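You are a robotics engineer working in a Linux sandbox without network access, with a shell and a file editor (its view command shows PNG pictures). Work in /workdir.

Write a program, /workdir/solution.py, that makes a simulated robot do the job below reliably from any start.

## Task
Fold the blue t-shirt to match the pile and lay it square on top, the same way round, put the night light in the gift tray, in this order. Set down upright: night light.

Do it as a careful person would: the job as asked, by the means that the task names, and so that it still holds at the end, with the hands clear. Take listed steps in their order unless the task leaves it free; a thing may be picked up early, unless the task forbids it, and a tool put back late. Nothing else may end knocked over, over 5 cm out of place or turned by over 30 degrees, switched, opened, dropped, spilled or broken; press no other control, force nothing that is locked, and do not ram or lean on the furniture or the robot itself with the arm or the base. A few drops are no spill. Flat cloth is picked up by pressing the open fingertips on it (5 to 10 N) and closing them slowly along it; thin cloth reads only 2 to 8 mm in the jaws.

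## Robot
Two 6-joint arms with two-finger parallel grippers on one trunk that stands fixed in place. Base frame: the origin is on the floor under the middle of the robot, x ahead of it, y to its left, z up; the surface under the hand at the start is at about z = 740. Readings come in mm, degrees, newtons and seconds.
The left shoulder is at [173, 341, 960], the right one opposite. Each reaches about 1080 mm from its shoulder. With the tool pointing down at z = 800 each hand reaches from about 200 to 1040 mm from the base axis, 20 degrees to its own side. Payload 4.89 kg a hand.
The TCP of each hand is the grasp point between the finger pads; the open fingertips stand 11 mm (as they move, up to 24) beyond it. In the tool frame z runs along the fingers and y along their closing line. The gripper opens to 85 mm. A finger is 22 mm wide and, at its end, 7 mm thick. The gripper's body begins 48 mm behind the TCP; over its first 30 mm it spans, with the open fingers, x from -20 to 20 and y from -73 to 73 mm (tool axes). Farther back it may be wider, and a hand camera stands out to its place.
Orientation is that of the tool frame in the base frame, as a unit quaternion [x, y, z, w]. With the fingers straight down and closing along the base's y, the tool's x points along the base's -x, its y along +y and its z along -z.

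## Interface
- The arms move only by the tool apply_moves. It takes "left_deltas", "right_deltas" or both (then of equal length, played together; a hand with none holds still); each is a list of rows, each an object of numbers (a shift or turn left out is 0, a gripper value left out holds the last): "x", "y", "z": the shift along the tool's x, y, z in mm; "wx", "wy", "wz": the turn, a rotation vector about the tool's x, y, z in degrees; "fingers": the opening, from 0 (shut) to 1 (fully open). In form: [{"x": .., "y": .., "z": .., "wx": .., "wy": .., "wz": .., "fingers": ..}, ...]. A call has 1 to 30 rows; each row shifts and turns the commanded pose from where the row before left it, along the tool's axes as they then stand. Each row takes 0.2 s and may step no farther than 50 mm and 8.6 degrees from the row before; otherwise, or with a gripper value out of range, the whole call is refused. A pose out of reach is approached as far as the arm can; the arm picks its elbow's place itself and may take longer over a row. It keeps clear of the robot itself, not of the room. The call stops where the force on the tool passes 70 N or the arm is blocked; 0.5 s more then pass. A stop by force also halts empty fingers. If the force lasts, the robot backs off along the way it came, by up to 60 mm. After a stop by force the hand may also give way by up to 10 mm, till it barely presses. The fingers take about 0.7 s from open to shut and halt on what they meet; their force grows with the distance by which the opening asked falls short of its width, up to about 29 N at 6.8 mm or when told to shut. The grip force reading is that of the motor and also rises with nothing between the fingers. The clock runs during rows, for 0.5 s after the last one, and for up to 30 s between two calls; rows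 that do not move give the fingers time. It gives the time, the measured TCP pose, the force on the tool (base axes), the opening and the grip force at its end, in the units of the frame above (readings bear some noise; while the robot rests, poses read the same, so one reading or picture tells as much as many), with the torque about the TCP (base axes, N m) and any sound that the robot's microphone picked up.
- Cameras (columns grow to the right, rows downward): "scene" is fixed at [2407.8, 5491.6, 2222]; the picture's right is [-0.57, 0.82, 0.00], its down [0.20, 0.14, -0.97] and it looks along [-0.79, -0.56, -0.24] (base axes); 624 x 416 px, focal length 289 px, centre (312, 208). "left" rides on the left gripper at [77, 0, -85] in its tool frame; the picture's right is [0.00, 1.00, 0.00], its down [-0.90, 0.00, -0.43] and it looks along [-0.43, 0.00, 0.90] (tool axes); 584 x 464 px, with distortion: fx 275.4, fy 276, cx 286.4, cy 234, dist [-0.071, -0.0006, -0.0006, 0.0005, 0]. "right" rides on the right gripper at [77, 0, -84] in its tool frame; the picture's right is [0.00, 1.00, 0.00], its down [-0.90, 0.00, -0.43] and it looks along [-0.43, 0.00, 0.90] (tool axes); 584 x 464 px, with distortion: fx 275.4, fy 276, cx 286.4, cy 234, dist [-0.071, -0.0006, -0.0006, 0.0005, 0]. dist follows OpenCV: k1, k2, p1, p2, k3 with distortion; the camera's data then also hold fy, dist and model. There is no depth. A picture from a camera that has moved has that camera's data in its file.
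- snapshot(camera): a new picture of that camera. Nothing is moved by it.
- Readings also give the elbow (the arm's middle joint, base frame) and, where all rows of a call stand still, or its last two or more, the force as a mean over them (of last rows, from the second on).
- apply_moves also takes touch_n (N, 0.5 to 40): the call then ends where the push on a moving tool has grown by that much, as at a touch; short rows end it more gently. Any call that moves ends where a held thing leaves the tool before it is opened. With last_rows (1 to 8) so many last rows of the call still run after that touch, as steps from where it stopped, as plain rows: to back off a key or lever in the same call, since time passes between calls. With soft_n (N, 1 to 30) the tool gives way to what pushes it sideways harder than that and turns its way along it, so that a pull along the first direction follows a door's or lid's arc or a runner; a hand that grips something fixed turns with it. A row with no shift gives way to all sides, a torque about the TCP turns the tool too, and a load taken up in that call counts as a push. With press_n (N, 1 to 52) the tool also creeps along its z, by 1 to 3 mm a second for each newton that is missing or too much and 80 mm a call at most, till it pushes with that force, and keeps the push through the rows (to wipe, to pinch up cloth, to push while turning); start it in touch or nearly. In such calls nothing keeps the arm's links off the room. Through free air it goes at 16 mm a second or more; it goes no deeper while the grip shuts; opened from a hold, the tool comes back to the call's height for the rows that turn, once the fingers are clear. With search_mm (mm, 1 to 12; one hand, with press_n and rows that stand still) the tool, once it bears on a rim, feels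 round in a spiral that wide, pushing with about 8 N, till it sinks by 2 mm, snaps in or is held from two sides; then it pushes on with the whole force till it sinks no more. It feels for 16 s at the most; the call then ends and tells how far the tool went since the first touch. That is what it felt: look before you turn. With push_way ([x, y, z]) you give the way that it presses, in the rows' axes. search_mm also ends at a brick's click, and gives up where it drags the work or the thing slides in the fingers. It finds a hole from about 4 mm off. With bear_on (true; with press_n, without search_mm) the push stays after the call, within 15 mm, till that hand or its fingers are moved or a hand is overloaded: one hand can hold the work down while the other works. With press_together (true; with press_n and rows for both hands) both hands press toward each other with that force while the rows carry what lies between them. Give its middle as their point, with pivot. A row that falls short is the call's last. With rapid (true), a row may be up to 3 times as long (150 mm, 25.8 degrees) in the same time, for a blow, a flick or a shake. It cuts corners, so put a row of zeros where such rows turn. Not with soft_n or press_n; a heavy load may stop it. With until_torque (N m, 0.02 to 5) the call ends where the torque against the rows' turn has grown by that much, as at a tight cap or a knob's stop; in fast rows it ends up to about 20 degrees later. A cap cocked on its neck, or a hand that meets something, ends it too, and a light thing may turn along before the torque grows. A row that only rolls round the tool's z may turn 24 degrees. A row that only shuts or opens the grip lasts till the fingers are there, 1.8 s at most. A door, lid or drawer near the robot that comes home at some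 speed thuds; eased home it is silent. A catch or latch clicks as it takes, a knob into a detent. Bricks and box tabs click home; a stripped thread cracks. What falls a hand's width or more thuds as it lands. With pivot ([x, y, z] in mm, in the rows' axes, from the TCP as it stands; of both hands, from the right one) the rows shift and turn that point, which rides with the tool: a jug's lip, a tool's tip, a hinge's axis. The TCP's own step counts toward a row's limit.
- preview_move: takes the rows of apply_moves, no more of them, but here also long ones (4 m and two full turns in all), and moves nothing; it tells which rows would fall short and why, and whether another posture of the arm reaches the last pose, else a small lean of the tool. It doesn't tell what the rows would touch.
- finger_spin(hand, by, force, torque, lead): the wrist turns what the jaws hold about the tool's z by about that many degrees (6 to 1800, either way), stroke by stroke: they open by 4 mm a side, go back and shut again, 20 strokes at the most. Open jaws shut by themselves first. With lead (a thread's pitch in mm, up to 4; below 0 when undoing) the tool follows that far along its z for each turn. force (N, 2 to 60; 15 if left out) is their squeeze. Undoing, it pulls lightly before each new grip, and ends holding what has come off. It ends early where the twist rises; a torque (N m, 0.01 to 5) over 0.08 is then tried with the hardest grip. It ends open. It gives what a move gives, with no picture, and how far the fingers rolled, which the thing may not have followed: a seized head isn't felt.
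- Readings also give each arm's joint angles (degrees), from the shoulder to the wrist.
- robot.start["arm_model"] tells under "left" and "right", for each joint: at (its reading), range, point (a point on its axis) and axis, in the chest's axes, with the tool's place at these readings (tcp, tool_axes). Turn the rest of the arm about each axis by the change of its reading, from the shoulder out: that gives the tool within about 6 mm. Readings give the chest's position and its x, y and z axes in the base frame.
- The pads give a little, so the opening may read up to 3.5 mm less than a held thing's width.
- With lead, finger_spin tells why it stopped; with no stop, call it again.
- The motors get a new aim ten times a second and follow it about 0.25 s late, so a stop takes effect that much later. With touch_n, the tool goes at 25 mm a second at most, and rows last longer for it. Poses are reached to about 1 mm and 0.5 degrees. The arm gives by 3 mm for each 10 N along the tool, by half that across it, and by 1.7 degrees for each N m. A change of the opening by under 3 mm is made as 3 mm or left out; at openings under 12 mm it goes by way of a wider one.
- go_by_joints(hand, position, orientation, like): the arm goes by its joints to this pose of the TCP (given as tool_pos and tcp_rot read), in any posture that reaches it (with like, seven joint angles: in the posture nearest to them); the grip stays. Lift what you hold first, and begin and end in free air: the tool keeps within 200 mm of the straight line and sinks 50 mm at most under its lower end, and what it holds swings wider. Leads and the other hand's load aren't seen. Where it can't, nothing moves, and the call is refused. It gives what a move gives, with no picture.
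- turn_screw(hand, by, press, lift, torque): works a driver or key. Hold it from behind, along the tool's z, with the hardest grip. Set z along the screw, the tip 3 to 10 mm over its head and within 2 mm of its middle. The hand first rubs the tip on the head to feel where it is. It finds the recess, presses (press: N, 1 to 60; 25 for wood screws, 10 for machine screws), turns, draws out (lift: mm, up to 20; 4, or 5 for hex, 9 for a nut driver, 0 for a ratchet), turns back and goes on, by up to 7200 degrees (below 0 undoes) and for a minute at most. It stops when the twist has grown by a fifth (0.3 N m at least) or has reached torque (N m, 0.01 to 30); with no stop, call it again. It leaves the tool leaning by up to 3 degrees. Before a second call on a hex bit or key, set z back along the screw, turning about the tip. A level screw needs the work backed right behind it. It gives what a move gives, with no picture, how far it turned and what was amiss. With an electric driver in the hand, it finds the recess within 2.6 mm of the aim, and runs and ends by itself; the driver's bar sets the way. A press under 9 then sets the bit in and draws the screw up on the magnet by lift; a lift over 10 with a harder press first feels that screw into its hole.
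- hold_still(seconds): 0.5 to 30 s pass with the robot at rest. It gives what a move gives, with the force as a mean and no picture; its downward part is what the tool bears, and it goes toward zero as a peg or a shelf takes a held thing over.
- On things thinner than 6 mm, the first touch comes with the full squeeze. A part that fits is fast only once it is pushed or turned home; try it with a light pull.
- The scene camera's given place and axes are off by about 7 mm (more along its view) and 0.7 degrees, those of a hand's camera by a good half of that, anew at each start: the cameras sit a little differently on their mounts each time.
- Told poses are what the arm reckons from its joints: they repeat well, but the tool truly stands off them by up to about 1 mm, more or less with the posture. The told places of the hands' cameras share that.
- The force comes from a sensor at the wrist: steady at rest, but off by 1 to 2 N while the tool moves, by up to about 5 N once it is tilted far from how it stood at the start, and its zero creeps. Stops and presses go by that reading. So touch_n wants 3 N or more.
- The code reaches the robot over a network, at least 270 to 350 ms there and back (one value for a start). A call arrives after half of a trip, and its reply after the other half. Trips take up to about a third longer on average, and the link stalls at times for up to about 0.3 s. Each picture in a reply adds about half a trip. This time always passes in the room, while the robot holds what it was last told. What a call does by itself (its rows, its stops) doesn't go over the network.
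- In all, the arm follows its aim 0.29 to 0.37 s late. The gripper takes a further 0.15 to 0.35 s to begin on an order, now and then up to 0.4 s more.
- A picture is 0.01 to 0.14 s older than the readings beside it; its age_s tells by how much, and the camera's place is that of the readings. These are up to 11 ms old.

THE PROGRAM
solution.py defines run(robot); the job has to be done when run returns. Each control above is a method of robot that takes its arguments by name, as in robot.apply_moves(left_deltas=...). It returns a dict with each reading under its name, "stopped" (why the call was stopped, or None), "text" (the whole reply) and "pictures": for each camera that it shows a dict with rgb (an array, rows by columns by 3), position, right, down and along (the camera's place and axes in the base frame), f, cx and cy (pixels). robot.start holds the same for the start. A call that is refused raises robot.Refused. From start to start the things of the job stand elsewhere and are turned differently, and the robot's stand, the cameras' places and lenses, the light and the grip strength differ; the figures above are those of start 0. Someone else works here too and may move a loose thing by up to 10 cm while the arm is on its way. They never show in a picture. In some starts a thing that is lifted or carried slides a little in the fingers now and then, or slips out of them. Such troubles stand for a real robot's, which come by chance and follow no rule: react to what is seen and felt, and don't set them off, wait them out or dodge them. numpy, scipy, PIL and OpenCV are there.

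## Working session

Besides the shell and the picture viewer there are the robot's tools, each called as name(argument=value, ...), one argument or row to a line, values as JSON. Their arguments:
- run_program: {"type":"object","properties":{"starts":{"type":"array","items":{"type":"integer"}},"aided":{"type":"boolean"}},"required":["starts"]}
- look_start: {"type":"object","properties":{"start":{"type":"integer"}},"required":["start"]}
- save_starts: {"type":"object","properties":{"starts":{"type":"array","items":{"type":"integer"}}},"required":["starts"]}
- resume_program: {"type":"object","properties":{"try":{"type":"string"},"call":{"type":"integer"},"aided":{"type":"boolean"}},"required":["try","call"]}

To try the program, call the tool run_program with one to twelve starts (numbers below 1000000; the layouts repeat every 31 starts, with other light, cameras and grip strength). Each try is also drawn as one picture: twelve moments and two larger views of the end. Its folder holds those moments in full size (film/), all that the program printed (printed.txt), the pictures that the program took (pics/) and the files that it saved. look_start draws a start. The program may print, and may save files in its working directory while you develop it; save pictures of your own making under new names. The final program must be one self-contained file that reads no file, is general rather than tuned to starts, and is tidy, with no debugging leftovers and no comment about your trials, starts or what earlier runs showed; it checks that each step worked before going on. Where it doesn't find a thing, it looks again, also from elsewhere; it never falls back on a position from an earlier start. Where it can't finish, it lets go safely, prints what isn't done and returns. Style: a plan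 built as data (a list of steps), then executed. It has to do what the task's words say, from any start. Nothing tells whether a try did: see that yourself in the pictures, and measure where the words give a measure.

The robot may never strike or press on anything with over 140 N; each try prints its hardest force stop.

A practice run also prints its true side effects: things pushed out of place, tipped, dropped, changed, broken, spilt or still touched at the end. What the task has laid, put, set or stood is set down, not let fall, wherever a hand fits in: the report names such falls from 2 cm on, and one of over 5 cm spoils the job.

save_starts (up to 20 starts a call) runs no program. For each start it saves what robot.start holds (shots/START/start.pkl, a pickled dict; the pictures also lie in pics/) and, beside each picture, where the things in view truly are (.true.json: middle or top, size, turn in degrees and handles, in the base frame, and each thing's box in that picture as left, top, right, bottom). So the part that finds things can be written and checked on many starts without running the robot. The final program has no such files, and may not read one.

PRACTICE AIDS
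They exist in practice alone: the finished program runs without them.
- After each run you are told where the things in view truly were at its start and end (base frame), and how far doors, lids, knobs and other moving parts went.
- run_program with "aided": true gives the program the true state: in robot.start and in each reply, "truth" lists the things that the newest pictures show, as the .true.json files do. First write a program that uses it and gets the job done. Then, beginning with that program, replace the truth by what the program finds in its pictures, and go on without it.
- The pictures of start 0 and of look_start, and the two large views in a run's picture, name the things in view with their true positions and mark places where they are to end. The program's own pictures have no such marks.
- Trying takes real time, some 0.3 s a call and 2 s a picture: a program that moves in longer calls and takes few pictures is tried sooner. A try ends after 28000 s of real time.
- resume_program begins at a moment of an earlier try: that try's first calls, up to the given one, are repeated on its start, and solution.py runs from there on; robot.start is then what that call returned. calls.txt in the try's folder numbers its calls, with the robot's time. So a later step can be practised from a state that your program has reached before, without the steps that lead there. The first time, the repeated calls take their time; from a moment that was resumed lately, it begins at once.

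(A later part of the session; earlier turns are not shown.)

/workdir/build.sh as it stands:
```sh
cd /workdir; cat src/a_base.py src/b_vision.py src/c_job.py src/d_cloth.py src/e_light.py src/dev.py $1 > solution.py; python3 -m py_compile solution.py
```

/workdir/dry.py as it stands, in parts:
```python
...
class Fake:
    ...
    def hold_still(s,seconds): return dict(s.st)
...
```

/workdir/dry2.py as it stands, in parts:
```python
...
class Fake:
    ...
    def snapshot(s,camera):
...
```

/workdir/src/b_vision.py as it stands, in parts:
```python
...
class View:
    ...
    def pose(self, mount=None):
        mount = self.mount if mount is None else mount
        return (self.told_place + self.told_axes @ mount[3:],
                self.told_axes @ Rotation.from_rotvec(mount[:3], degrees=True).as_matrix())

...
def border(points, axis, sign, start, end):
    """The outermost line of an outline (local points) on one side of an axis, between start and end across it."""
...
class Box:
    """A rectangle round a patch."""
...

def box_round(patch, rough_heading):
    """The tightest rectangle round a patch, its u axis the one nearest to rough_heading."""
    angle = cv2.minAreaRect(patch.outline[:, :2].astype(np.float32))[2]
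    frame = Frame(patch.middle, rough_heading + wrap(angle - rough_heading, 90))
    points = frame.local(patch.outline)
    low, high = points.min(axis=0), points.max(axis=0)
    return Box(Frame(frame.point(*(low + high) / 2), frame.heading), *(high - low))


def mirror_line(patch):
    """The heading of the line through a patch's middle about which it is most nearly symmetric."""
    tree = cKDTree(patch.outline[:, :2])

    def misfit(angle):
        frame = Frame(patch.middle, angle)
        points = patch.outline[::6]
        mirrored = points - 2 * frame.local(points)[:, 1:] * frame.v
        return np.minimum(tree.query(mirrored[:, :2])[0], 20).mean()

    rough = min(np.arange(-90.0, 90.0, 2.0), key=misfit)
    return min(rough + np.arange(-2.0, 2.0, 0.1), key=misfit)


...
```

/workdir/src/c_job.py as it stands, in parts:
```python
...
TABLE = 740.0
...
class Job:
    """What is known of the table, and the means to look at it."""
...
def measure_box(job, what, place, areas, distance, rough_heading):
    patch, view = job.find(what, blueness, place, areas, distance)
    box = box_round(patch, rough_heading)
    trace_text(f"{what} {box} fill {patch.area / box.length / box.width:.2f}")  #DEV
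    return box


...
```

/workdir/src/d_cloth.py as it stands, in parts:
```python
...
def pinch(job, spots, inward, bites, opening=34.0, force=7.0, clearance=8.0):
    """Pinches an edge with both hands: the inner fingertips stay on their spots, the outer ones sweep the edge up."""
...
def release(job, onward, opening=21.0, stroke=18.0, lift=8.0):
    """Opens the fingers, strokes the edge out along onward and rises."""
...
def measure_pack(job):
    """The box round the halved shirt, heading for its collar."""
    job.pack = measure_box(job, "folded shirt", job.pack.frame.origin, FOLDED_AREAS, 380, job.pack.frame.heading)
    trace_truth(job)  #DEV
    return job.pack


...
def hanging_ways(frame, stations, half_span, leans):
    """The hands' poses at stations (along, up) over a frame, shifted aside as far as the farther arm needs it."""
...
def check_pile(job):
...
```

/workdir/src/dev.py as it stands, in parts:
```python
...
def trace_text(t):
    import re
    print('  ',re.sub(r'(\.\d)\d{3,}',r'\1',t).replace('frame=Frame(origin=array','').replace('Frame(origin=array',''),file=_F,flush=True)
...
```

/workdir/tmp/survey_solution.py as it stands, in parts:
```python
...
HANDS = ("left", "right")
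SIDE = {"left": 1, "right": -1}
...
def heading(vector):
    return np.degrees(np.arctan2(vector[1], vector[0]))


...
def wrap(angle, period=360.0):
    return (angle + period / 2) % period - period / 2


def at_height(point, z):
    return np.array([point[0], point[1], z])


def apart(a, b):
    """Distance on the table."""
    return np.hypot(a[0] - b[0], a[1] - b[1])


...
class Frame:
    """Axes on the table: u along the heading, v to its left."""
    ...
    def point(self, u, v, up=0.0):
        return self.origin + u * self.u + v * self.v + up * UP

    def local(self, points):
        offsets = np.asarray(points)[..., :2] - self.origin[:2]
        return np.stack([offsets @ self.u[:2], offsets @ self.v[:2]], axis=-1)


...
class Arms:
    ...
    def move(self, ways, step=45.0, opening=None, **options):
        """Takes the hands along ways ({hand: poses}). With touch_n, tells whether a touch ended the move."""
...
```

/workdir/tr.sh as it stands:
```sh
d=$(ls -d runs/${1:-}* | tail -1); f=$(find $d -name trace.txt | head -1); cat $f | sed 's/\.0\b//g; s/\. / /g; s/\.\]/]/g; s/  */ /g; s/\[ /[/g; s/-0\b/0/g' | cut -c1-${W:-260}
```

View /workdir/tmp/m1.png

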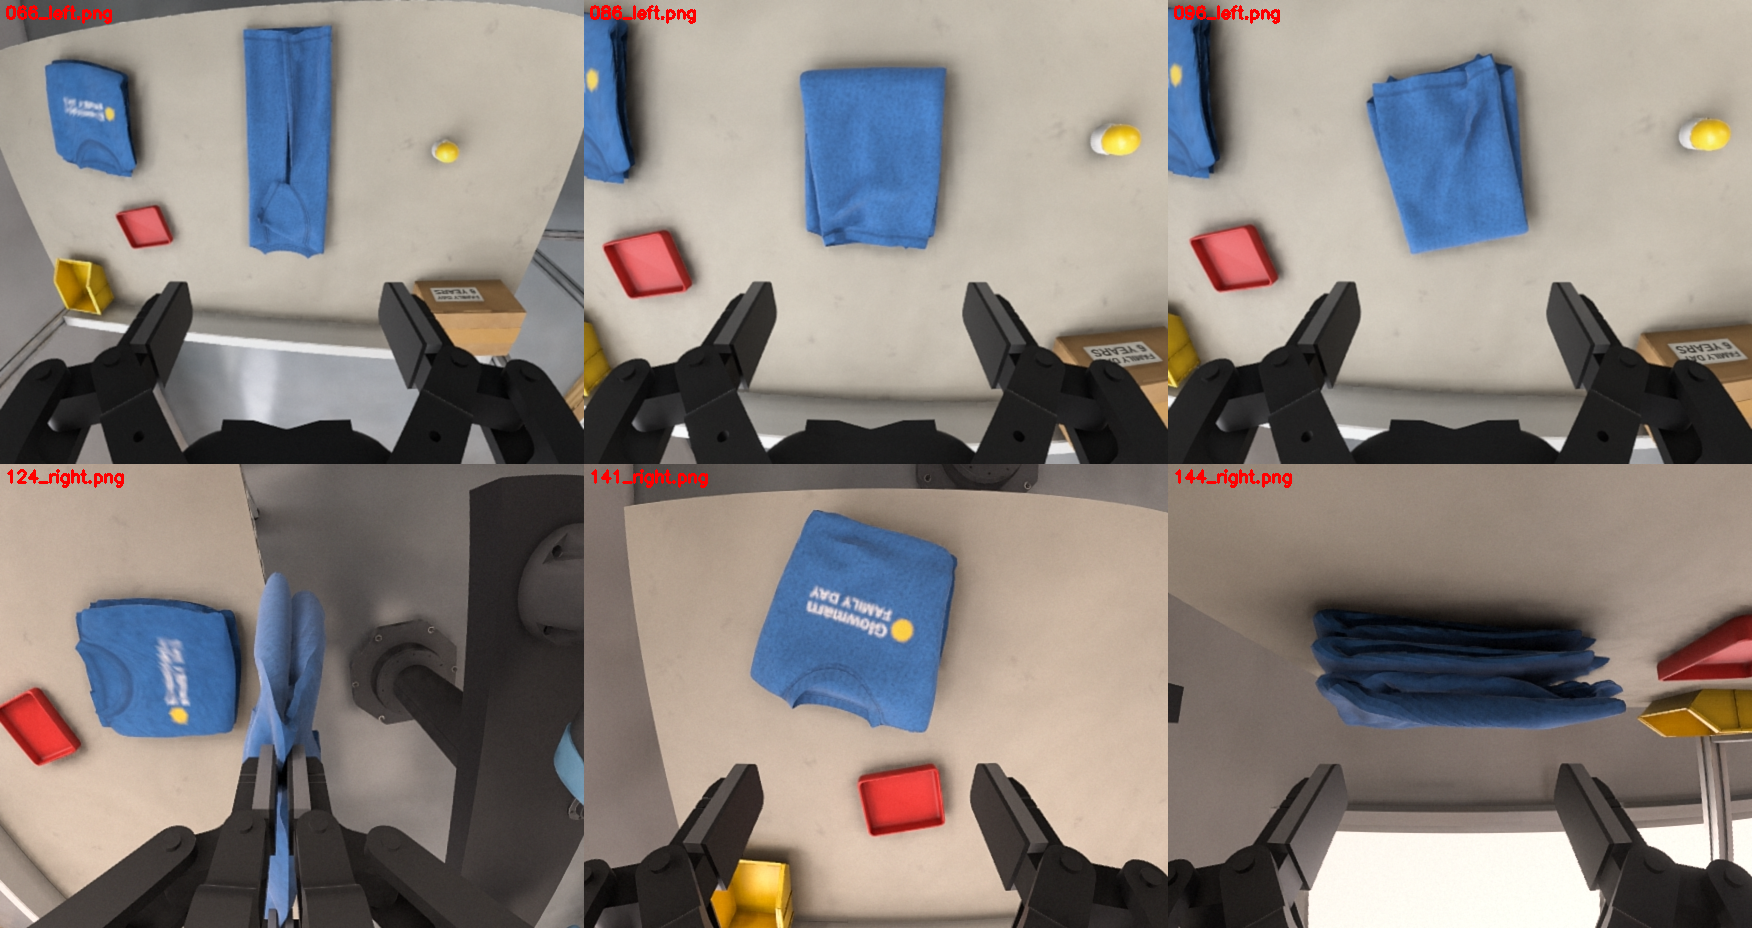

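```bash
cd /workdir; python3 - <<'E'
p='src/b_vision.py'; s=open(p).read()
old=s[s.index('def box_round'):s.index('def mirror_line')]
new='''def box_along(patch, angle):
    """The rectangle round a patch whose u axis has a given heading."""
    frame = Frame(patch.middle, angle)
    points = frame.local(patch.outline)
    low, high = points.min(axis=0), points.max(axis=0)
    return Box(Frame(frame.point(*(low + high) / 2), angle), *(high - low))


def box_round(patch, rough_heading):
    """The tightest rectangle round a patch, its u axis the one nearest to rough_heading."""
    angle = cv2.minAreaRect(patch.outline[:, :2].astype(np.float32))[2]
    return box_along(patch, rough_heading + wrap(angle - rough_heading, 90))


def tapered_box(patch, rough_heading):
    """The rectangle round a patch whose sides need not be parallel, along its middle line."""
    box = box_round(patch, rough_heading)
    points, reach = box.frame.local(patch.outline), 0.3 * box.length
    near, far = (np.mean([border(points, 1, side, u - 20, u + 20) for side in (1, -1)]) for u in (-reach, reach))
    return box_along(patch, box.frame.heading + heading((2 * reach, far - near)))


'''
s=s.replace(old,new); open(p,'w').write(s)
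p='src/c_job.py'; s=open(p).read()
s=s.replace('''    box = box_round(patch, rough_heading)
    trace_text(f"{what} {box} fill {patch.area / box.length / box.width:.2f}")  #DEV
    return box''','''    box = tapered_box(patch, rough_heading)
    trace_text(f"{what} {box} fill {patch.area / box.length / box.width:.2f}")  #DEV
    job.outline = box.frame.local(patch.outline)
    return box''')
open(p,'w').write(s)
E
grep -n "snapshot" runs/016_start3/calls.txt | sed -n '20,26p'; W=300 bash tr.sh 016 | grep "mounts\|turn_pack"
cat > x3.py <<'E'
def log(job,tag):
    r=job.robot.snapshot(camera='scene'); a=job.arms
    L,R=a.pose('left')[0],a.pose('right')[0]; F=Frame((L+R)/2,heading(L-R)-90)
    for t in r.get('truth') or []:
        if t['name']=='blue t-shirt':
            P=np.array(t['own_corners']+[t['neck']]); Q=np.c_[F.local(P),P[:,2]-F.origin[2]].round().astype(int)
            trace_text('%s t%.0f hem %s %s sleeves %s %s neck %s'%(tag,r['time_s'],*Q))
def setup(robot):
    job=Job(robot)
    job.mounts={'left':np.array([0.2,0.4,-0.4,0,0.3,-1.4]),'right':np.array([0.6,0.1,0,2.9,-4.4,11.3])}
    job.pile=Box(Frame(np.array([635.4,-393.7,775]),-11.1),239.1,216.7)
    job.pack=Box(Frame(np.array([752.3,41.8,754]),-170),240,191)
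    return job
def run(robot):
    job=setup(robot); arms=job.arms
    pack=measure_pack(job); P=job.outline
    sides={h:border(P,1,-SIDE[h],-pack.length/2+15,-pack.length/2+55) for h in HANDS}
    vs={h:sides[h]+SIDE[h]*24 for h in HANDS}
    bite=28; hang=pack.length-8
    spots={h:at_height(pack.frame.point(border(P,0,-1,vs[h]-15,vs[h]+15)+bite,vs[h]),TABLE) for h in HANDS}
    edge=Frame((spots['left']+spots['right'])/2,heading(spots['left']-spots['right'])-90); half_span=apart(*spots.values())/2
    trace_text(f'{edge} {half_span}')
    pinch(job, spots, -edge.u, dict.fromkeys(HANDS, bite), opening=42, force=8, clearance=12); log(job,'pinch')
    up = dict.fromkeys(HANDS, 0)
    clear = job.pile.frame.origin[2] - TABLE + hang + 45
    go=lambda F,st,step=35: arms.move(hanging_ways(F,st,half_span,up),step=step)
    go(edge,[(-12, 50), (-67, 170)]); log(job,'half')
    go(edge,[(-137, hang + 15)]); log(job,'tip')
    go(edge,[(-147, clear)]); log(job,'free')
    robot.hold_still(seconds=4); log(job,'later')
    start, end = pack.length / 2 + 6, 17 - pack.length / 2
    go(job.pile.frame,[(start, hang + 45)]); log(job,'over')
    go(job.pile.frame,[(start, hang - 8), (start - 25, hang - 35)],25); log(job,'touch')
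    go(job.pile.frame,[(start - 55, hang - 63)],25); log(job,'bent')
    go(job.pile.frame,[((start + end) / 2 - 35, hang / 2 - 30), (end, 18)],25); log(job,'down')
    release(job, -job.pile.frame.u, opening=26, stroke=20, lift=2)
    check_pile(job); print(job.flaws)
E
bash build.sh x3.py
```

```text
56:56 115.1 s snapshot
65:65 139.5 s snapshot
67:67 141.5 s snapshot
73:73 158.9 s snapshot
76:76 164.6 s snapshot
78:78 167.0 s snapshot
81:81 173.5 s snapshot
 mounts {'left': array([0.2, 0.5, 0.4, 0.5, 0.1, -1.7]), 'right': array([0.6, 0.1, 0 , 2.9, -4.3, 10.9])} agreeing 0.99
 146.1 r 252 _move<turn_pack | L [749 43 751] F[0 0 1] w85.1 g0 
 148.8 r 267 turn_pack<<module> | L [749 43 745] F[0 0 1] w85.1 g0 {'press_n': 4} 
 153.4 r 301 turn_pack<<module> | L [750 44 740] F[0 0 3] w85.1 g0 {'press_n': 4} 
```

```bash
cd /workdir; ls; cat build.sh; cat x3.py; wc -l src/*.py; ls runs | tail -5
```

```text
__pycache__
build.sh
dry.py
dry2.py
e1.py
e2.py
e3.py
e4.py
e5.py
e6.py
e7.py
last.sh
lastpics.py
lib.py
mont.py
off.py
pick.py
pics
runs
shots
show.py
solution.py
src
start0
t1.py
t2.py
t3.py
t4.py
tab.py
tmp
tr.sh
viz.py
x1.py
x2.py
x3.py
cd /workdir; cat src/a_base.py src/b_vision.py src/c_job.py src/d_cloth.py src/e_light.py src/dev.py $1 > solution.py; python3 -m py_compile solution.py
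def log(job,tag):
    r=job.robot.snapshot(camera='scene'); a=job.arms
    L,R=a.pose('left')[0],a.pose('right')[0]; F=Frame((L+R)/2,heading(L-R)-90)
    for t in r.get('truth') or []:
        if t['name']=='blue t-shirt':
            P=np.array(t['own_corners']+[t['neck']]); Q=np.c_[F.local(P),P[:,2]-F.origin[2]].round().astype(int)
            trace_text('%s t%.0f hem %s %s sleeves %s %s neck %s'%(tag,r['time_s'],*Q))
def setup(robot):
    job=Job(robot)
    job.mounts={'left':np.array([0.2,0.4,-0.4,0,0.3,-1.4]),'right':np.array([0.6,0.1,0,2.9,-4.4,11.3])}
    job.pile=Box(Frame(np.array([635.4,-393.7,775]),-11.1),239.1,216.7)
    job.pack=Box(Frame(np.array([752.3,41.8,754]),-170),240,191)
    return job
def run(robot):
    job=setup(robot); arms=job.arms
    pack=measure_pack(job); P=job.outline
    sides={h:border(P,1,-SIDE[h],-pack.length/2+15,-pack.length/2+55) for h in HANDS}
    vs={h:sides[h]+SIDE[h]*24 for h in HANDS}
    bite=28; hang=pack.length-8
    spots={h:at_height(pack.frame.point(border(P,0,-1,vs[h]-15,vs[h]+15)+bite,vs[h]),TABLE) for h in HANDS}
    edge=Frame((spots['left']+spots['right'])/2,heading(spots['left']-spots['right'])-90); half_span=apart(*spots.values())/2
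    trace_text(f'{edge} {half_span}')
    pinch(job, spots, -edge.u, dict.fromkeys(HANDS, bite), opening=42, force=8, clearance=12); log(job,'pinch')
    up = dict.fromkeys(HANDS, 0)
    clear = job.pile.frame.origin[2] - TABLE + hang + 45
    go=lambda F,st,step=35: arms.move(hanging_ways(F,st,half_span,up),step=step)
    go(edge,[(-12, 50), (-67, 170)]); log(job,'half')
    go(edge,[(-137, hang + 15)]); log(job,'tip')
    go(edge,[(-147, clear)]); log(job,'free')
    robot.hold_still(seconds=4); log(job,'later')
    start, end = pack.length / 2 + 6, 17 - pack.length / 2
    go(job.pile.frame,[(start, hang + 45)]); log(job,'over')
    go(job.pile.frame,[(start, hang - 8), (start - 25, hang - 35)],25); log(job,'touch')
    go(job.pile.frame,[(start - 55, hang - 63)],25); log(job,'bent')
    go(job.pile.frame,[((start + end) / 2 - 35, hang / 2 - 30), (end, 18)],25); log(job,'down')
    release(job, -job.pile.frame.u, opening=26, stroke=20, lift=2)
    check_pile(job); print(job.flaws)
  262 src/a_base.py
  235 src/b_vision.py
  150 src/c_job.py
  236 src/d_cloth.py
   30 src/dev.py
  233 src/e_light.py
    3 src/t_survey.py
 1149 total
012_start3
013_start3
014_start5
015_start5
016_start3
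```

```bash
cd /workdir; cat src/a_base.py src/d_cloth.py
```

```text
"""Fold the t-shirt onto its pile, then stand the night light in the gift tray.

Lengths are in mm, angles in degrees, places in the base frame. A hand's place is that of its shut
fingertips. Everything is measured with the two hand cameras.
"""
from dataclasses import dataclass

import cv2
import numpy as np
from scipy.optimize import least_squares
from scipy.spatial import cKDTree
from scipy.spatial.transform import Rotation

HANDS = ("left", "right")
SIDE = {"left": 1, "right": -1}
OTHER = {"left": "right", "right": "left"}
UP = np.array([0.0, 0.0, 1.0])


class Trouble(Exception):
    """A step did not go as it should."""


class Slip(Trouble):
    """A hand lost what it held."""


# ---------------------------------------------------------------- geometry

def unit(vector):
    return vector / np.linalg.norm(vector)


def heading(vector):
    return np.degrees(np.arctan2(vector[1], vector[0]))


def toward(angle):
    return np.array([np.cos(np.radians(angle)), np.sin(np.radians(angle)), 0.0])


def wrap(angle, period=360.0):
    return (angle + period / 2) % period - period / 2


def at_height(point, z):
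    return np.array([point[0], point[1], z])


def apart(a, b):
    """Distance on the table."""
    return np.hypot(a[0] - b[0], a[1] - b[1])


def pointing_down(yaw):
    """Tool orientation with the fingers down, closing across the direction yaw."""
    return Rotation.from_euler("z", yaw, degrees=True) * Rotation.from_quat([0, 1, 0, 0])


def leaned(rotation, lean, direction):
    """The orientation with the fingertips swung toward a direction."""
    return Rotation.from_rotvec(toward(direction - 90) * lean, degrees=True) * rotation


@dataclass
class Frame:
    """Axes on the table: u along the heading, v to its left."""
    origin: np.ndarray
    heading: float

    @property
    def u(self):
        return toward(self.heading)

    @property
    def v(self):
        return toward(self.heading + 90)

    def point(self, u, v, up=0.0):
        return self.origin + u * self.u + v * self.v + up * UP

    def local(self, points):
        offsets = np.asarray(points)[..., :2] - self.origin[:2]
        return np.stack([offsets @ self.u[:2], offsets @ self.v[:2]], axis=-1)


# ---------------------------------------------------------------- the arms

TIP = 23.0                      # TCP to shut fingertips
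JAWS = 85.0
UPPER_ARM, FOREARM, WRIST_ASIDE, WRIST_LINK, WRIST_TO_TIP = 425.0, 392.0, 134.0, 100.0, 242.0 + TIP
SHOULDER = {hand: np.array([60.0, 420.0 * SIDE[hand], 960.0]) for hand in HANDS}
EASY_STRETCH, FULL_STRETCH = 790.0, 810.0
LEANS = np.arange(0.0, 76.0)
PARKED = {hand: (np.array([480.0, 430.0 * SIDE[hand], 1020.0]), pointing_down(0)) for hand in HANDS}


def wrist(hand, tip, along):
    """The three wrist joints for a tool (or several) that points along the given way."""
    third = tip - along * WRIST_TO_TIP
    x, y = (third - SHOULDER[hand]).T[:2]
    bearing = np.arctan2(y, x) + SIDE[hand] * np.arcsin(WRIST_ASIDE / np.maximum(np.hypot(x, y), WRIST_ASIDE))
    ahead = np.stack([np.cos(bearing), np.sin(bearing), 0 * bearing], axis=-1)
    link = UP * np.sum(along * ahead, axis=-1, keepdims=True) - ahead * along[..., 2:]
    second = third - WRIST_LINK * link / np.linalg.norm(link, axis=-1, keepdims=True)
    return second + WRIST_ASIDE * SIDE[hand] * np.cross(UP, ahead), second, third


def stretch(hand, tip, along):
    """How far the arm has to stretch from its shoulder to its wrist."""
    return np.linalg.norm(wrist(hand, tip, along)[0] - SHOULDER[hand], axis=-1)


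def least_lean(hand, tip, rotation, direction):
    """The least lean toward a direction that brings a place within easy reach, and the stretch then."""
    swings = Rotation.from_rotvec(np.outer(LEANS, toward(direction - 90)), degrees=True)
    stretches = stretch(hand, tip, swings.apply(rotation.apply(UP)))
    best = np.argmin(np.maximum(stretches, EASY_STRETCH))
    return LEANS[best], stretches[best]


def within_reach(hand, tip, rotation, direction=None):
    direction = heading(tip - SHOULDER[hand]) if direction is None else direction
    return leaned(rotation, least_lean(hand, tip, rotation, direction)[0], direction)


def reachable(hand, tip, rotation, limit=FULL_STRETCH):
    return least_lean(hand, tip, rotation, heading(tip - SHOULDER[hand]))[1] <= limit


def arm_balls(hand, tip, rotation):
    """Centres and radii of balls that cover forearm, wrist, gripper and camera."""
    x, y, z = rotation.as_matrix().T
    first, second, third = wrist(hand, tip, z)
    span = np.linalg.norm(first - SHOULDER[hand])
    line = (first - SHOULDER[hand]) / span
    foot = min((span ** 2 + UPPER_ARM ** 2 - FOREARM ** 2) / (2 * span), UPPER_ARM)
    elbow = SHOULDER[hand] + line * foot + unit(UP - line * line[2]) * np.sqrt(UPPER_ARM ** 2 - foot ** 2)
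    parts = [(elbow, first, 48), (first, second, 46), (second, third, 46), (third - 20 * z, tip - 110 * z, 46),
             (tip - 80 * z - 50 * y, tip - 80 * z + 50 * y, 24), (tip - 10 * z, tip - 60 * z, 26),
             (tip - 115 * z, tip - 115 * z + 80 * x, 28)]
    return np.concatenate([np.linspace(a, b, 9) for a, b, _ in parts]), np.repeat([r for _, _, r in parts], 9)


def gap_between_arms(poses):
    (left, left_radii), (right, right_radii) = (arm_balls(hand, *poses[hand]) for hand in HANDS)
    return np.min(np.linalg.norm(left[:, None] - right, axis=2) - left_radii[:, None] - right_radii)


def blend(start, end, share):
    turn = (start[1].inv() * end[1]).as_rotvec()
    return start[0] + (end[0] - start[0]) * share, start[1] * Rotation.from_rotvec(turn * share)


def divide(start, end, step, turn):
    """Even steps that take the hands in end there together."""
    count = max(max(np.linalg.norm(end[hand][0] - start[hand][0]) / step,
                    np.degrees((start[hand][1].inv() * end[hand][1]).magnitude()) / turn) for hand in end)
    count = max(int(np.ceil(count - 1e-6)), 1)
    return [{hand: blend(start[hand], end[hand], (k + 1) / count) for hand in end} for k in range(count)]


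def row_between(start, end):
    shift = end[0] - end[1].apply(UP * TIP) - start[0] + start[1].apply(UP * TIP)
    values = [*start[1].inv().apply(shift), *(start[1].inv() * end[1]).as_rotvec(degrees=True)]
    return dict(zip(("x", "y", "z", "wx", "wy", "wz"), map(float, values)))


class Arms:
    """Moves the hands through fingertip poses, within reach and clear of each other."""

    def __init__(self, robot):
        self.robot = robot
        self.readings = dict(robot.start)
        self.pressed_in = dict.fromkeys(HANDS, 0.0)
        self.holding = set()

    def pose(self, hand):
        rotation = Rotation.from_quat(self.readings[hand + "_tcp_rot"])
        return np.array(self.readings[hand + "_tool_pos"]) + rotation.apply(UP * TIP), rotation

    def width(self, hand):
        return self.readings[hand + "_grip_width"]

    def play(self, rows, **options):
        """Plays rows ({hand: rows}); tells why they were stopped, if they were."""
        for first in range(0, len(next(iter(rows.values()))), 30):
            part = {hand + "_deltas": own[first:first + 30] for hand, own in rows.items()}
            try:
                reply = self.robot.apply_moves(**part, **options)
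            except self.robot.Refused as refusal:
                raise Trouble(f"a move was refused: {refusal}") from refusal
            self.readings.update(reply)
            trace(self, rows, options)  #DEV
            if reply["stopped"]:
                return reply["stopped"]
        return None

    def route(self, ways, step):
        """The rows for ways ({hand: poses}) and the poses in which they end."""
        poses = {hand: self.pose(hand) for hand in HANDS}
        poses = {hand: (tip - UP * self.pressed_in[hand], rotation) for hand, (tip, rotation) in poses.items()}
        aims, rows = dict(poses), {hand: [] for hand in ways}
        for goals in zip(*ways.values()):
            for aims in divide(aims, dict(zip(ways, goals)), step, 7.5):
                leaning = {hand: (tip, within_reach(hand, tip, rotation)) for hand, (tip, rotation) in aims.items()}
                for following in divide(poses, leaning, step + 1, 8.4):
                    for hand, (tip, rotation) in following.items():
                        if stretch(hand, tip, rotation.apply(UP)) > FULL_STRETCH:
                            raise Trouble(f"the way is out of the {hand} hand's reach")
                        rows[hand].append(row_between(poses[hand], (tip, rotation)))
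                    before = gap_between_arms(poses)
                    poses.update(following)
                    if gap_between_arms(poses) < min(15, before):
                        raise Trouble("the arms would meet")
        return rows, poses

    def move(self, ways, step=45.0, opening=None, **options):
        """Takes the hands along ways ({hand: poses}). With touch_n, tells whether a touch ended the move."""
        rows, ends = self.route(ways, step)
        for hand in ways:
            self.pressed_in[hand] = 0.0
            if opening is not None:
                rows[hand][0]["fingers"] = opening / JAWS
        stopped = self.play(rows, **options)
        lost = {hand for hand in self.holding if self.width(hand) < 0.7}
        if lost:
            self.holding -= lost
            raise Slip(f"the {' and '.join(sorted(lost))} hand lost its hold")
        if stopped and "touch_n" in options:
            return True
        if stopped:
            raise Trouble(stopped)
        if any(np.linalg.norm(self.pose(hand)[0] - ends[hand][0]) > 12 for hand in ways):
            raise Trouble("a hand fell short of its aim")
        return False

    def set_jaws(self, hands, opening):
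        if opening > 0:
            self.holding -= set(hands)
        self.play({hand: [{"fingers": opening / JAWS}] for hand in hands})

    def press(self, rows, force):
        """Plays rows while the fingertips press on what is under them."""
        stopped = self.play(rows, press_n=force)
        self.pressed_in.update(dict.fromkeys(rows, 0.3 * force))
        if stopped:
            raise Trouble(stopped)

    def rise(self, hands, z):
        """Lifts the hands straight up to a height, unless they are higher."""
        poses = {hand: self.pose(hand) for hand in hands}
        low = {hand: [(at_height(tip, z), rotation)] for hand, (tip, rotation) in poses.items() if tip[2] < z - 5}
        if low:
            self.move(low)

    def park(self, hands=HANDS):
        away = {hand: [PARKED[hand]] for hand in hands
                if np.linalg.norm(self.pose(hand)[0] - PARKED[hand][0]) > 10}
        if away:
            self.move(away, opening=JAWS)



# ---------------------------------------------------------------- the shirt

BITE = 22.0                     # how far inside an edge the inner fingertip presses
NECK_X = 860.0                  # the shirt is drawn this near before it is halved
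TAPER = 24.0                    # deep flaps at the hem stay shut while the folded shirt hangs
NEAT = 25.0                     # how far size and edges may differ from the pile's


def edge_grip(hand, spot, inward):
    """The orientation that closes along inward at a spot, leaning only so that both fingertips still touch."""
    yaw = wrap(heading(inward) + 90, 180) if abs(inward[1]) > 0.7 else wrap(heading(inward), 180) - 90 * SIDE[hand]
    return within_reach(hand, spot - inward * 25, pointing_down(yaw), yaw)


def edge_offset(view, spot, inward):
    """How far outside a spot the cloth ends."""
    steps = np.arange(-40.0, 90.0)
    blue = view.sample(blueness(view.rgb), spot - steps[None, :, None] * inward + UP * 4)[0] > 1
    return steps[np.argmin(blue)]


def pinch(job, spots, inward, bites, opening=34.0, force=7.0, clearance=8.0):
    """Pinches an edge with both hands: the inner fingertips stay on their spots, the outer ones sweep the edge up."""
    arms = job.arms
    grips = {hand: edge_grip(hand, spots[hand], inward) for hand in HANDS}
    middles = {hand: spots[hand] - inward * opening / 2 for hand in HANDS}
    arms.rise(HANDS, TABLE + 130)
    arms.park()
    arms.move({hand: [(middles[hand] + UP * 120, grips[hand])] for hand in HANDS}, opening=opening)
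    errors = [edge_offset(job.photo(hand), spots[hand], inward) - bites[hand] for hand in HANDS]
    trace_text(f"edge errors {errors}")  #DEV
    if np.abs(errors).max() > 16:
        raise Trouble("the shirt is not where it was")
    arms.move({hand: [(middles[hand] + UP * clearance, grips[hand])] for hand in HANDS})
    arms.press({hand: [{}] * 5 for hand in HANDS}, force)
    gaps = [*np.linspace(opening, 13.6, 5)[1:], 0.0]
    creep = {hand: np.sign(grips[hand].inv().apply(inward)[1]) * (opening - 3) / 2 / len(gaps) for hand in HANDS}
    arms.press({hand: [{"y": float(creep[hand]), "fingers": float(gap / JAWS)} for gap in gaps] + [{}] * 2
                for hand in HANDS}, force)
    if any(arms.width(hand) < 0.7 for hand in HANDS):
        raise Trouble("a hand pinched no cloth")
    arms.holding = set(HANDS)
    return grips


def arc(start, end, rise):
    """Points on a flattened half circle, low enough to leave the cloth under it slack."""
    turns = np.linspace(0, np.pi, 13)[1:, None]
    return start + (end - start) * (1 - np.cos(turns)) / 2 + UP * np.sin(turns) * rise * apart(start, end) / 2


def swing(job, ways):
    """Carries the pinched edge along ways. If one hand loses it, the other lays it back where it was."""
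    arms = job.arms
    starts = {hand: arms.pose(hand) for hand in HANDS}
    try:
        arms.move(ways, step=40)
    except Slip:
        done = np.argmin([np.linalg.norm(tip - arms.pose("left")[0]) for tip, _ in ways["left"]])
        arms.move({hand: [(tip + UP * (8 if hand in arms.holding else 40), rotation)
                          for tip, rotation in [*ways[hand][:done][::-1], starts[hand]]] for hand in HANDS}, step=40)
        raise


def release(job, onward, opening=21.0, stroke=18.0, lift=8.0):
    """Opens the fingers, strokes the edge out along onward and rises."""
    arms = job.arms
    trace_photo(job)  #DEV
    arms.set_jaws(HANDS, opening)
    poses = {hand: arms.pose(hand) for hand in HANDS}
    arms.move({hand: [(tip + onward * stroke + UP * up, rotation) for up in (lift, 110)]
               for hand, (tip, rotation) in poses.items()})
    trace_photo(job)  #DEV
    arms.park()


def fold_side(job, side):
    """Folds one side in, sleeve and all, to the pile's width at the shoulders and a little narrower at the hem."""
    shirt = job.shirt
    follow_shirt(job, side)
    frame, far = shirt.frame, "left" if side > 0 else "right"
    crease = Frame(frame.point(0, side * (job.pile.width / 2 - TAPER)),
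                   frame.heading + side * heading((shirt.length, TAPER)))
    bites = {far: BITE + 6, OTHER[far]: BITE}
    edges = {far: shirt.sleeve_tip - [4, 4], OTHER[far]: (20, shirt.half_width)}
    spots = {hand: frame.point(u, side * (v - bites[hand])) for hand, (u, v) in edges.items()}
    grips = pinch(job, spots, -side * frame.v, bites)
    ways = {}
    for hand in HANDS:
        end = crease.point(*crease.local(spots[hand]) * [1, -1], 20 if hand == far else 15)
        points = arc(spots[hand] + UP * 6, end, 0.75)
        leans = np.linspace(0, 0 if hand == far else 30, len(points))
        ways[hand] = [(tip, leaned(grips[hand], lean, frame.heading + 90 * side)) for tip, lean in zip(points, leans)]
    swing(job, ways)
    release(job, -side * frame.v)


def check_side(job, side):
    shirt = job.shirt
    patch, _ = job.find("shirt", blueness, shirt.middle, FLAT_AREAS, 620)
    points = shirt.frame.local(patch.outline)
    trace_text(f"side at {[round(border(points, 1, side, u - 20, u + 20)) for u in (30, 130, 230, 330, 420)]}")  #DEV
    trace_truth(job)  #DEV
    if side * border(points, 1, side, 30, 250) > shirt.half_width - 20:
        raise Trouble("the side lies open still")
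    if np.max(side * points[:, 1]) > job.pile.width / 2 + NEAT:
        job.flaws.append("a side of the shirt is not folded in straight")


def fold_in_half(job):
    """Draws the shirt near by its hem and lays the hem up to the shoulders."""
    shirt, arms = job.shirt, job.arms
    strip = measure_box(job, "shirt", shirt.middle, FLAT_AREAS, 620, shirt.frame.heading)
    shirt.frame = frame = Frame(at_height(strip.frame.point(-strip.length / 2, 0), TABLE), strip.frame.heading)
    spots = {hand: frame.point(BITE, SIDE[hand] * 58) for hand in HANDS}
    grips = pinch(job, spots, frame.u, dict.fromkeys(HANDS, BITE), clearance=14)
    pull = frame.u * max(frame.point(strip.length, 0)[0] - NECK_X, 0)
    span = 2 * (strip.length - job.pile.length - BITE) - HALF_SHORT
    ways = {}
    for hand in HANDS:
        points = [spots[hand] + UP * 12, spots[hand] + UP * 12 - pull]
        points += list(arc(points[-1], spots[hand] - pull + frame.u * span + UP * 24, 0.68))
        ways[hand] = [(tip, grips[hand]) for tip in points]
    swing(job, ways)
    release(job, frame.u)
    job.pack = Box(Frame(frame.point(strip.length - job.pile.length / 2, 0, PACK_LEVEL - TABLE) - pull, frame.heading),
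                   job.pile.length, strip.width)
HALF_SHORT = 14


def measure_pack(job):
    """The box round the halved shirt, heading for its collar."""
    job.pack = measure_box(job, "folded shirt", job.pack.frame.origin, FOLDED_AREAS, 380, job.pack.frame.heading)
    trace_truth(job)  #DEV
    return job.pack


def check_size(job):
    pack = measure_pack(job)
    if max(abs(pack.length - job.pile.length), abs(pack.width - job.pile.width)) > NEAT:
        job.flaws.append(f"the folded shirt measures {pack.length:.0f} x {pack.width:.0f} mm, "
                         f"those on the pile {job.pile.length:.0f} x {job.pile.width:.0f} mm")


def turn_left_to_do(job):
    """The shirt lies on its face, and turns over as it is laid: its collar has to point the other way first."""
    return wrap(180 - job.pack.frame.heading)


def turn_pack(job):
    """Spins the folded shirt on the table under the lightly pressing, open fingers."""
    arms, frame = job.arms, measure_pack(job).frame
    hand = nearer_hand(frame.origin)
    turn = turn_left_to_do(job)
    grip = pointing_down(-turn / 2)
    arms.park([OTHER[hand]])
    arms.move({hand: [(at_height(frame.origin, TABLE + up), grip) for up in (130, 10)]}, opening=JAWS)
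    arms.press({hand: [{}] * 8}, 4)
    count = int(np.ceil(abs(turn) / 10))
    frame.heading += turn
    arms.press({hand: [{"wz": float(-turn / count)}] * count}, 4)
    arms.rise([hand], TABLE + 130)


def check_turn(job):
    measure_pack(job)
    if abs(turn_left_to_do(job)) > 15:
        raise Trouble("the folded shirt has not turned round")


def hanging_ways(frame, stations, half_span, leans):
    """The hands' poses at stations (along, up) over a frame, shifted aside as far as the farther arm needs it."""
    grips = {hand: leaned(pointing_down(frame.heading - 90 * SIDE[hand]), leans[hand], frame.heading - 90 * SIDE[hand])
             for hand in HANDS}
    ways = {hand: [] for hand in HANDS}
    for along, up in stations:
        for shift in np.arange(0.0, 120.0, 2.0) * -np.sign(frame.origin[1]):
            tips = {hand: frame.point(along, SIDE[hand] * half_span + shift, up) for hand in HANDS}
            if all(reachable(hand, tips[hand], grips[hand], FULL_STRETCH - 2) for hand in HANDS):
                break
        trace_text(f"shift {shift}") if shift else None  #DEV
        for hand in HANDS:
            ways[hand].append((tips[hand], grips[hand]))
    return ways


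def follow_pile(job):
    """Looks down past the hanging shirt, in case the pile has been moved."""
    pile = job.pile
    top = pile.frame.origin[2]
    found = patches([job.photo(nearer_hand(pile.frame.origin))], blueness, top - 14, FOLDED_AREAS)
    patch = nearest(found, pile.frame.origin, 150)
    box = patch and pile_box(patch, top, pile.frame.heading)
    trace_text(f"pile again {box}")  #DEV
    if box and max(abs(box.length - pile.length), abs(box.width - pile.width)) < 15:
        if apart(box.frame.origin, pile.frame.origin) > 8:
            pile.frame = box.frame


def lay_on_pile(job):
    """Hangs the shirt from its fold and lays it over the pile, collar end first."""
    arms = job.arms
    job.pile = measure_pile(job, job.pile.frame.origin)
    pack = measure_pack(job)
    edge = Frame(at_height(pack.frame.point(-pack.length / 2, 0), TABLE), wrap(pack.frame.heading + 180))
    half_span, hang, bite = pack.width / 2 - 32, pack.length - 8, 28.0
    spots = {hand: edge.point(-bite, SIDE[hand] * half_span) for hand in HANDS}
    pinch(job, spots, -edge.u, dict.fromkeys(HANDS, bite), opening=42, force=8, clearance=12)
    upright = dict.fromkeys(HANDS, 0)
    clear = job.pile.frame.origin[2] - TABLE + hang + 45
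    arms.move(hanging_ways(edge, [(-40, 50), (-95, 170), (-165, hang + 15), (-175, clear)], half_span, upright), step=35)
    arms.move(hanging_ways(job.pile.frame, [(-190, hang + 45)], half_span, upright), step=35)
    follow_pile(job)
    start, end = pack.length / 2 + 6, 17 - pack.length / 2
    stations = [(start, hang + 45), (start, hang - 8), (start - 25, hang - 35), (start - 55, hang - 63),
                ((start + end) / 2 - 35, hang / 2 - 30), (end, 18)]
    ways = hanging_ways(job.pile.frame, stations, half_span, upright)
    arms.move({hand: way[:1] for hand, way in ways.items()}, step=35)
    trace_photo(job, ["scene"])  #DEV
    arms.move({hand: way[1:] for hand, way in ways.items()}, step=25)
    release(job, -job.pile.frame.u, opening=26, stroke=20, lift=2)


def check_pile(job):
    pile = job.pile
    patch, view = job.find("pile", blueness, pile.frame.origin + UP * 6, FOLDED_AREAS, 380)
    points = pile.frame.local(patch.outline)
    overhang = np.abs(points).max(axis=0) - [pile.length / 2, pile.width / 2]
    trace_text(f"on pile {points.min(axis=0)} {points.max(axis=0)} of {pile.length / 2:.0f} {pile.width / 2:.0f}")  #DEV
    trace_truth(job)  #DEV
    if overhang.max() > NEAT:
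        job.flaws.append("the shirt does not lie square on the pile")
    if collar_end(view, Box(Frame(pile.frame.point(0, 0, 25), pile.frame.heading), pile.length, pile.width)) < 0:
        job.flaws.append("the shirt's collar does not show where it should")
```

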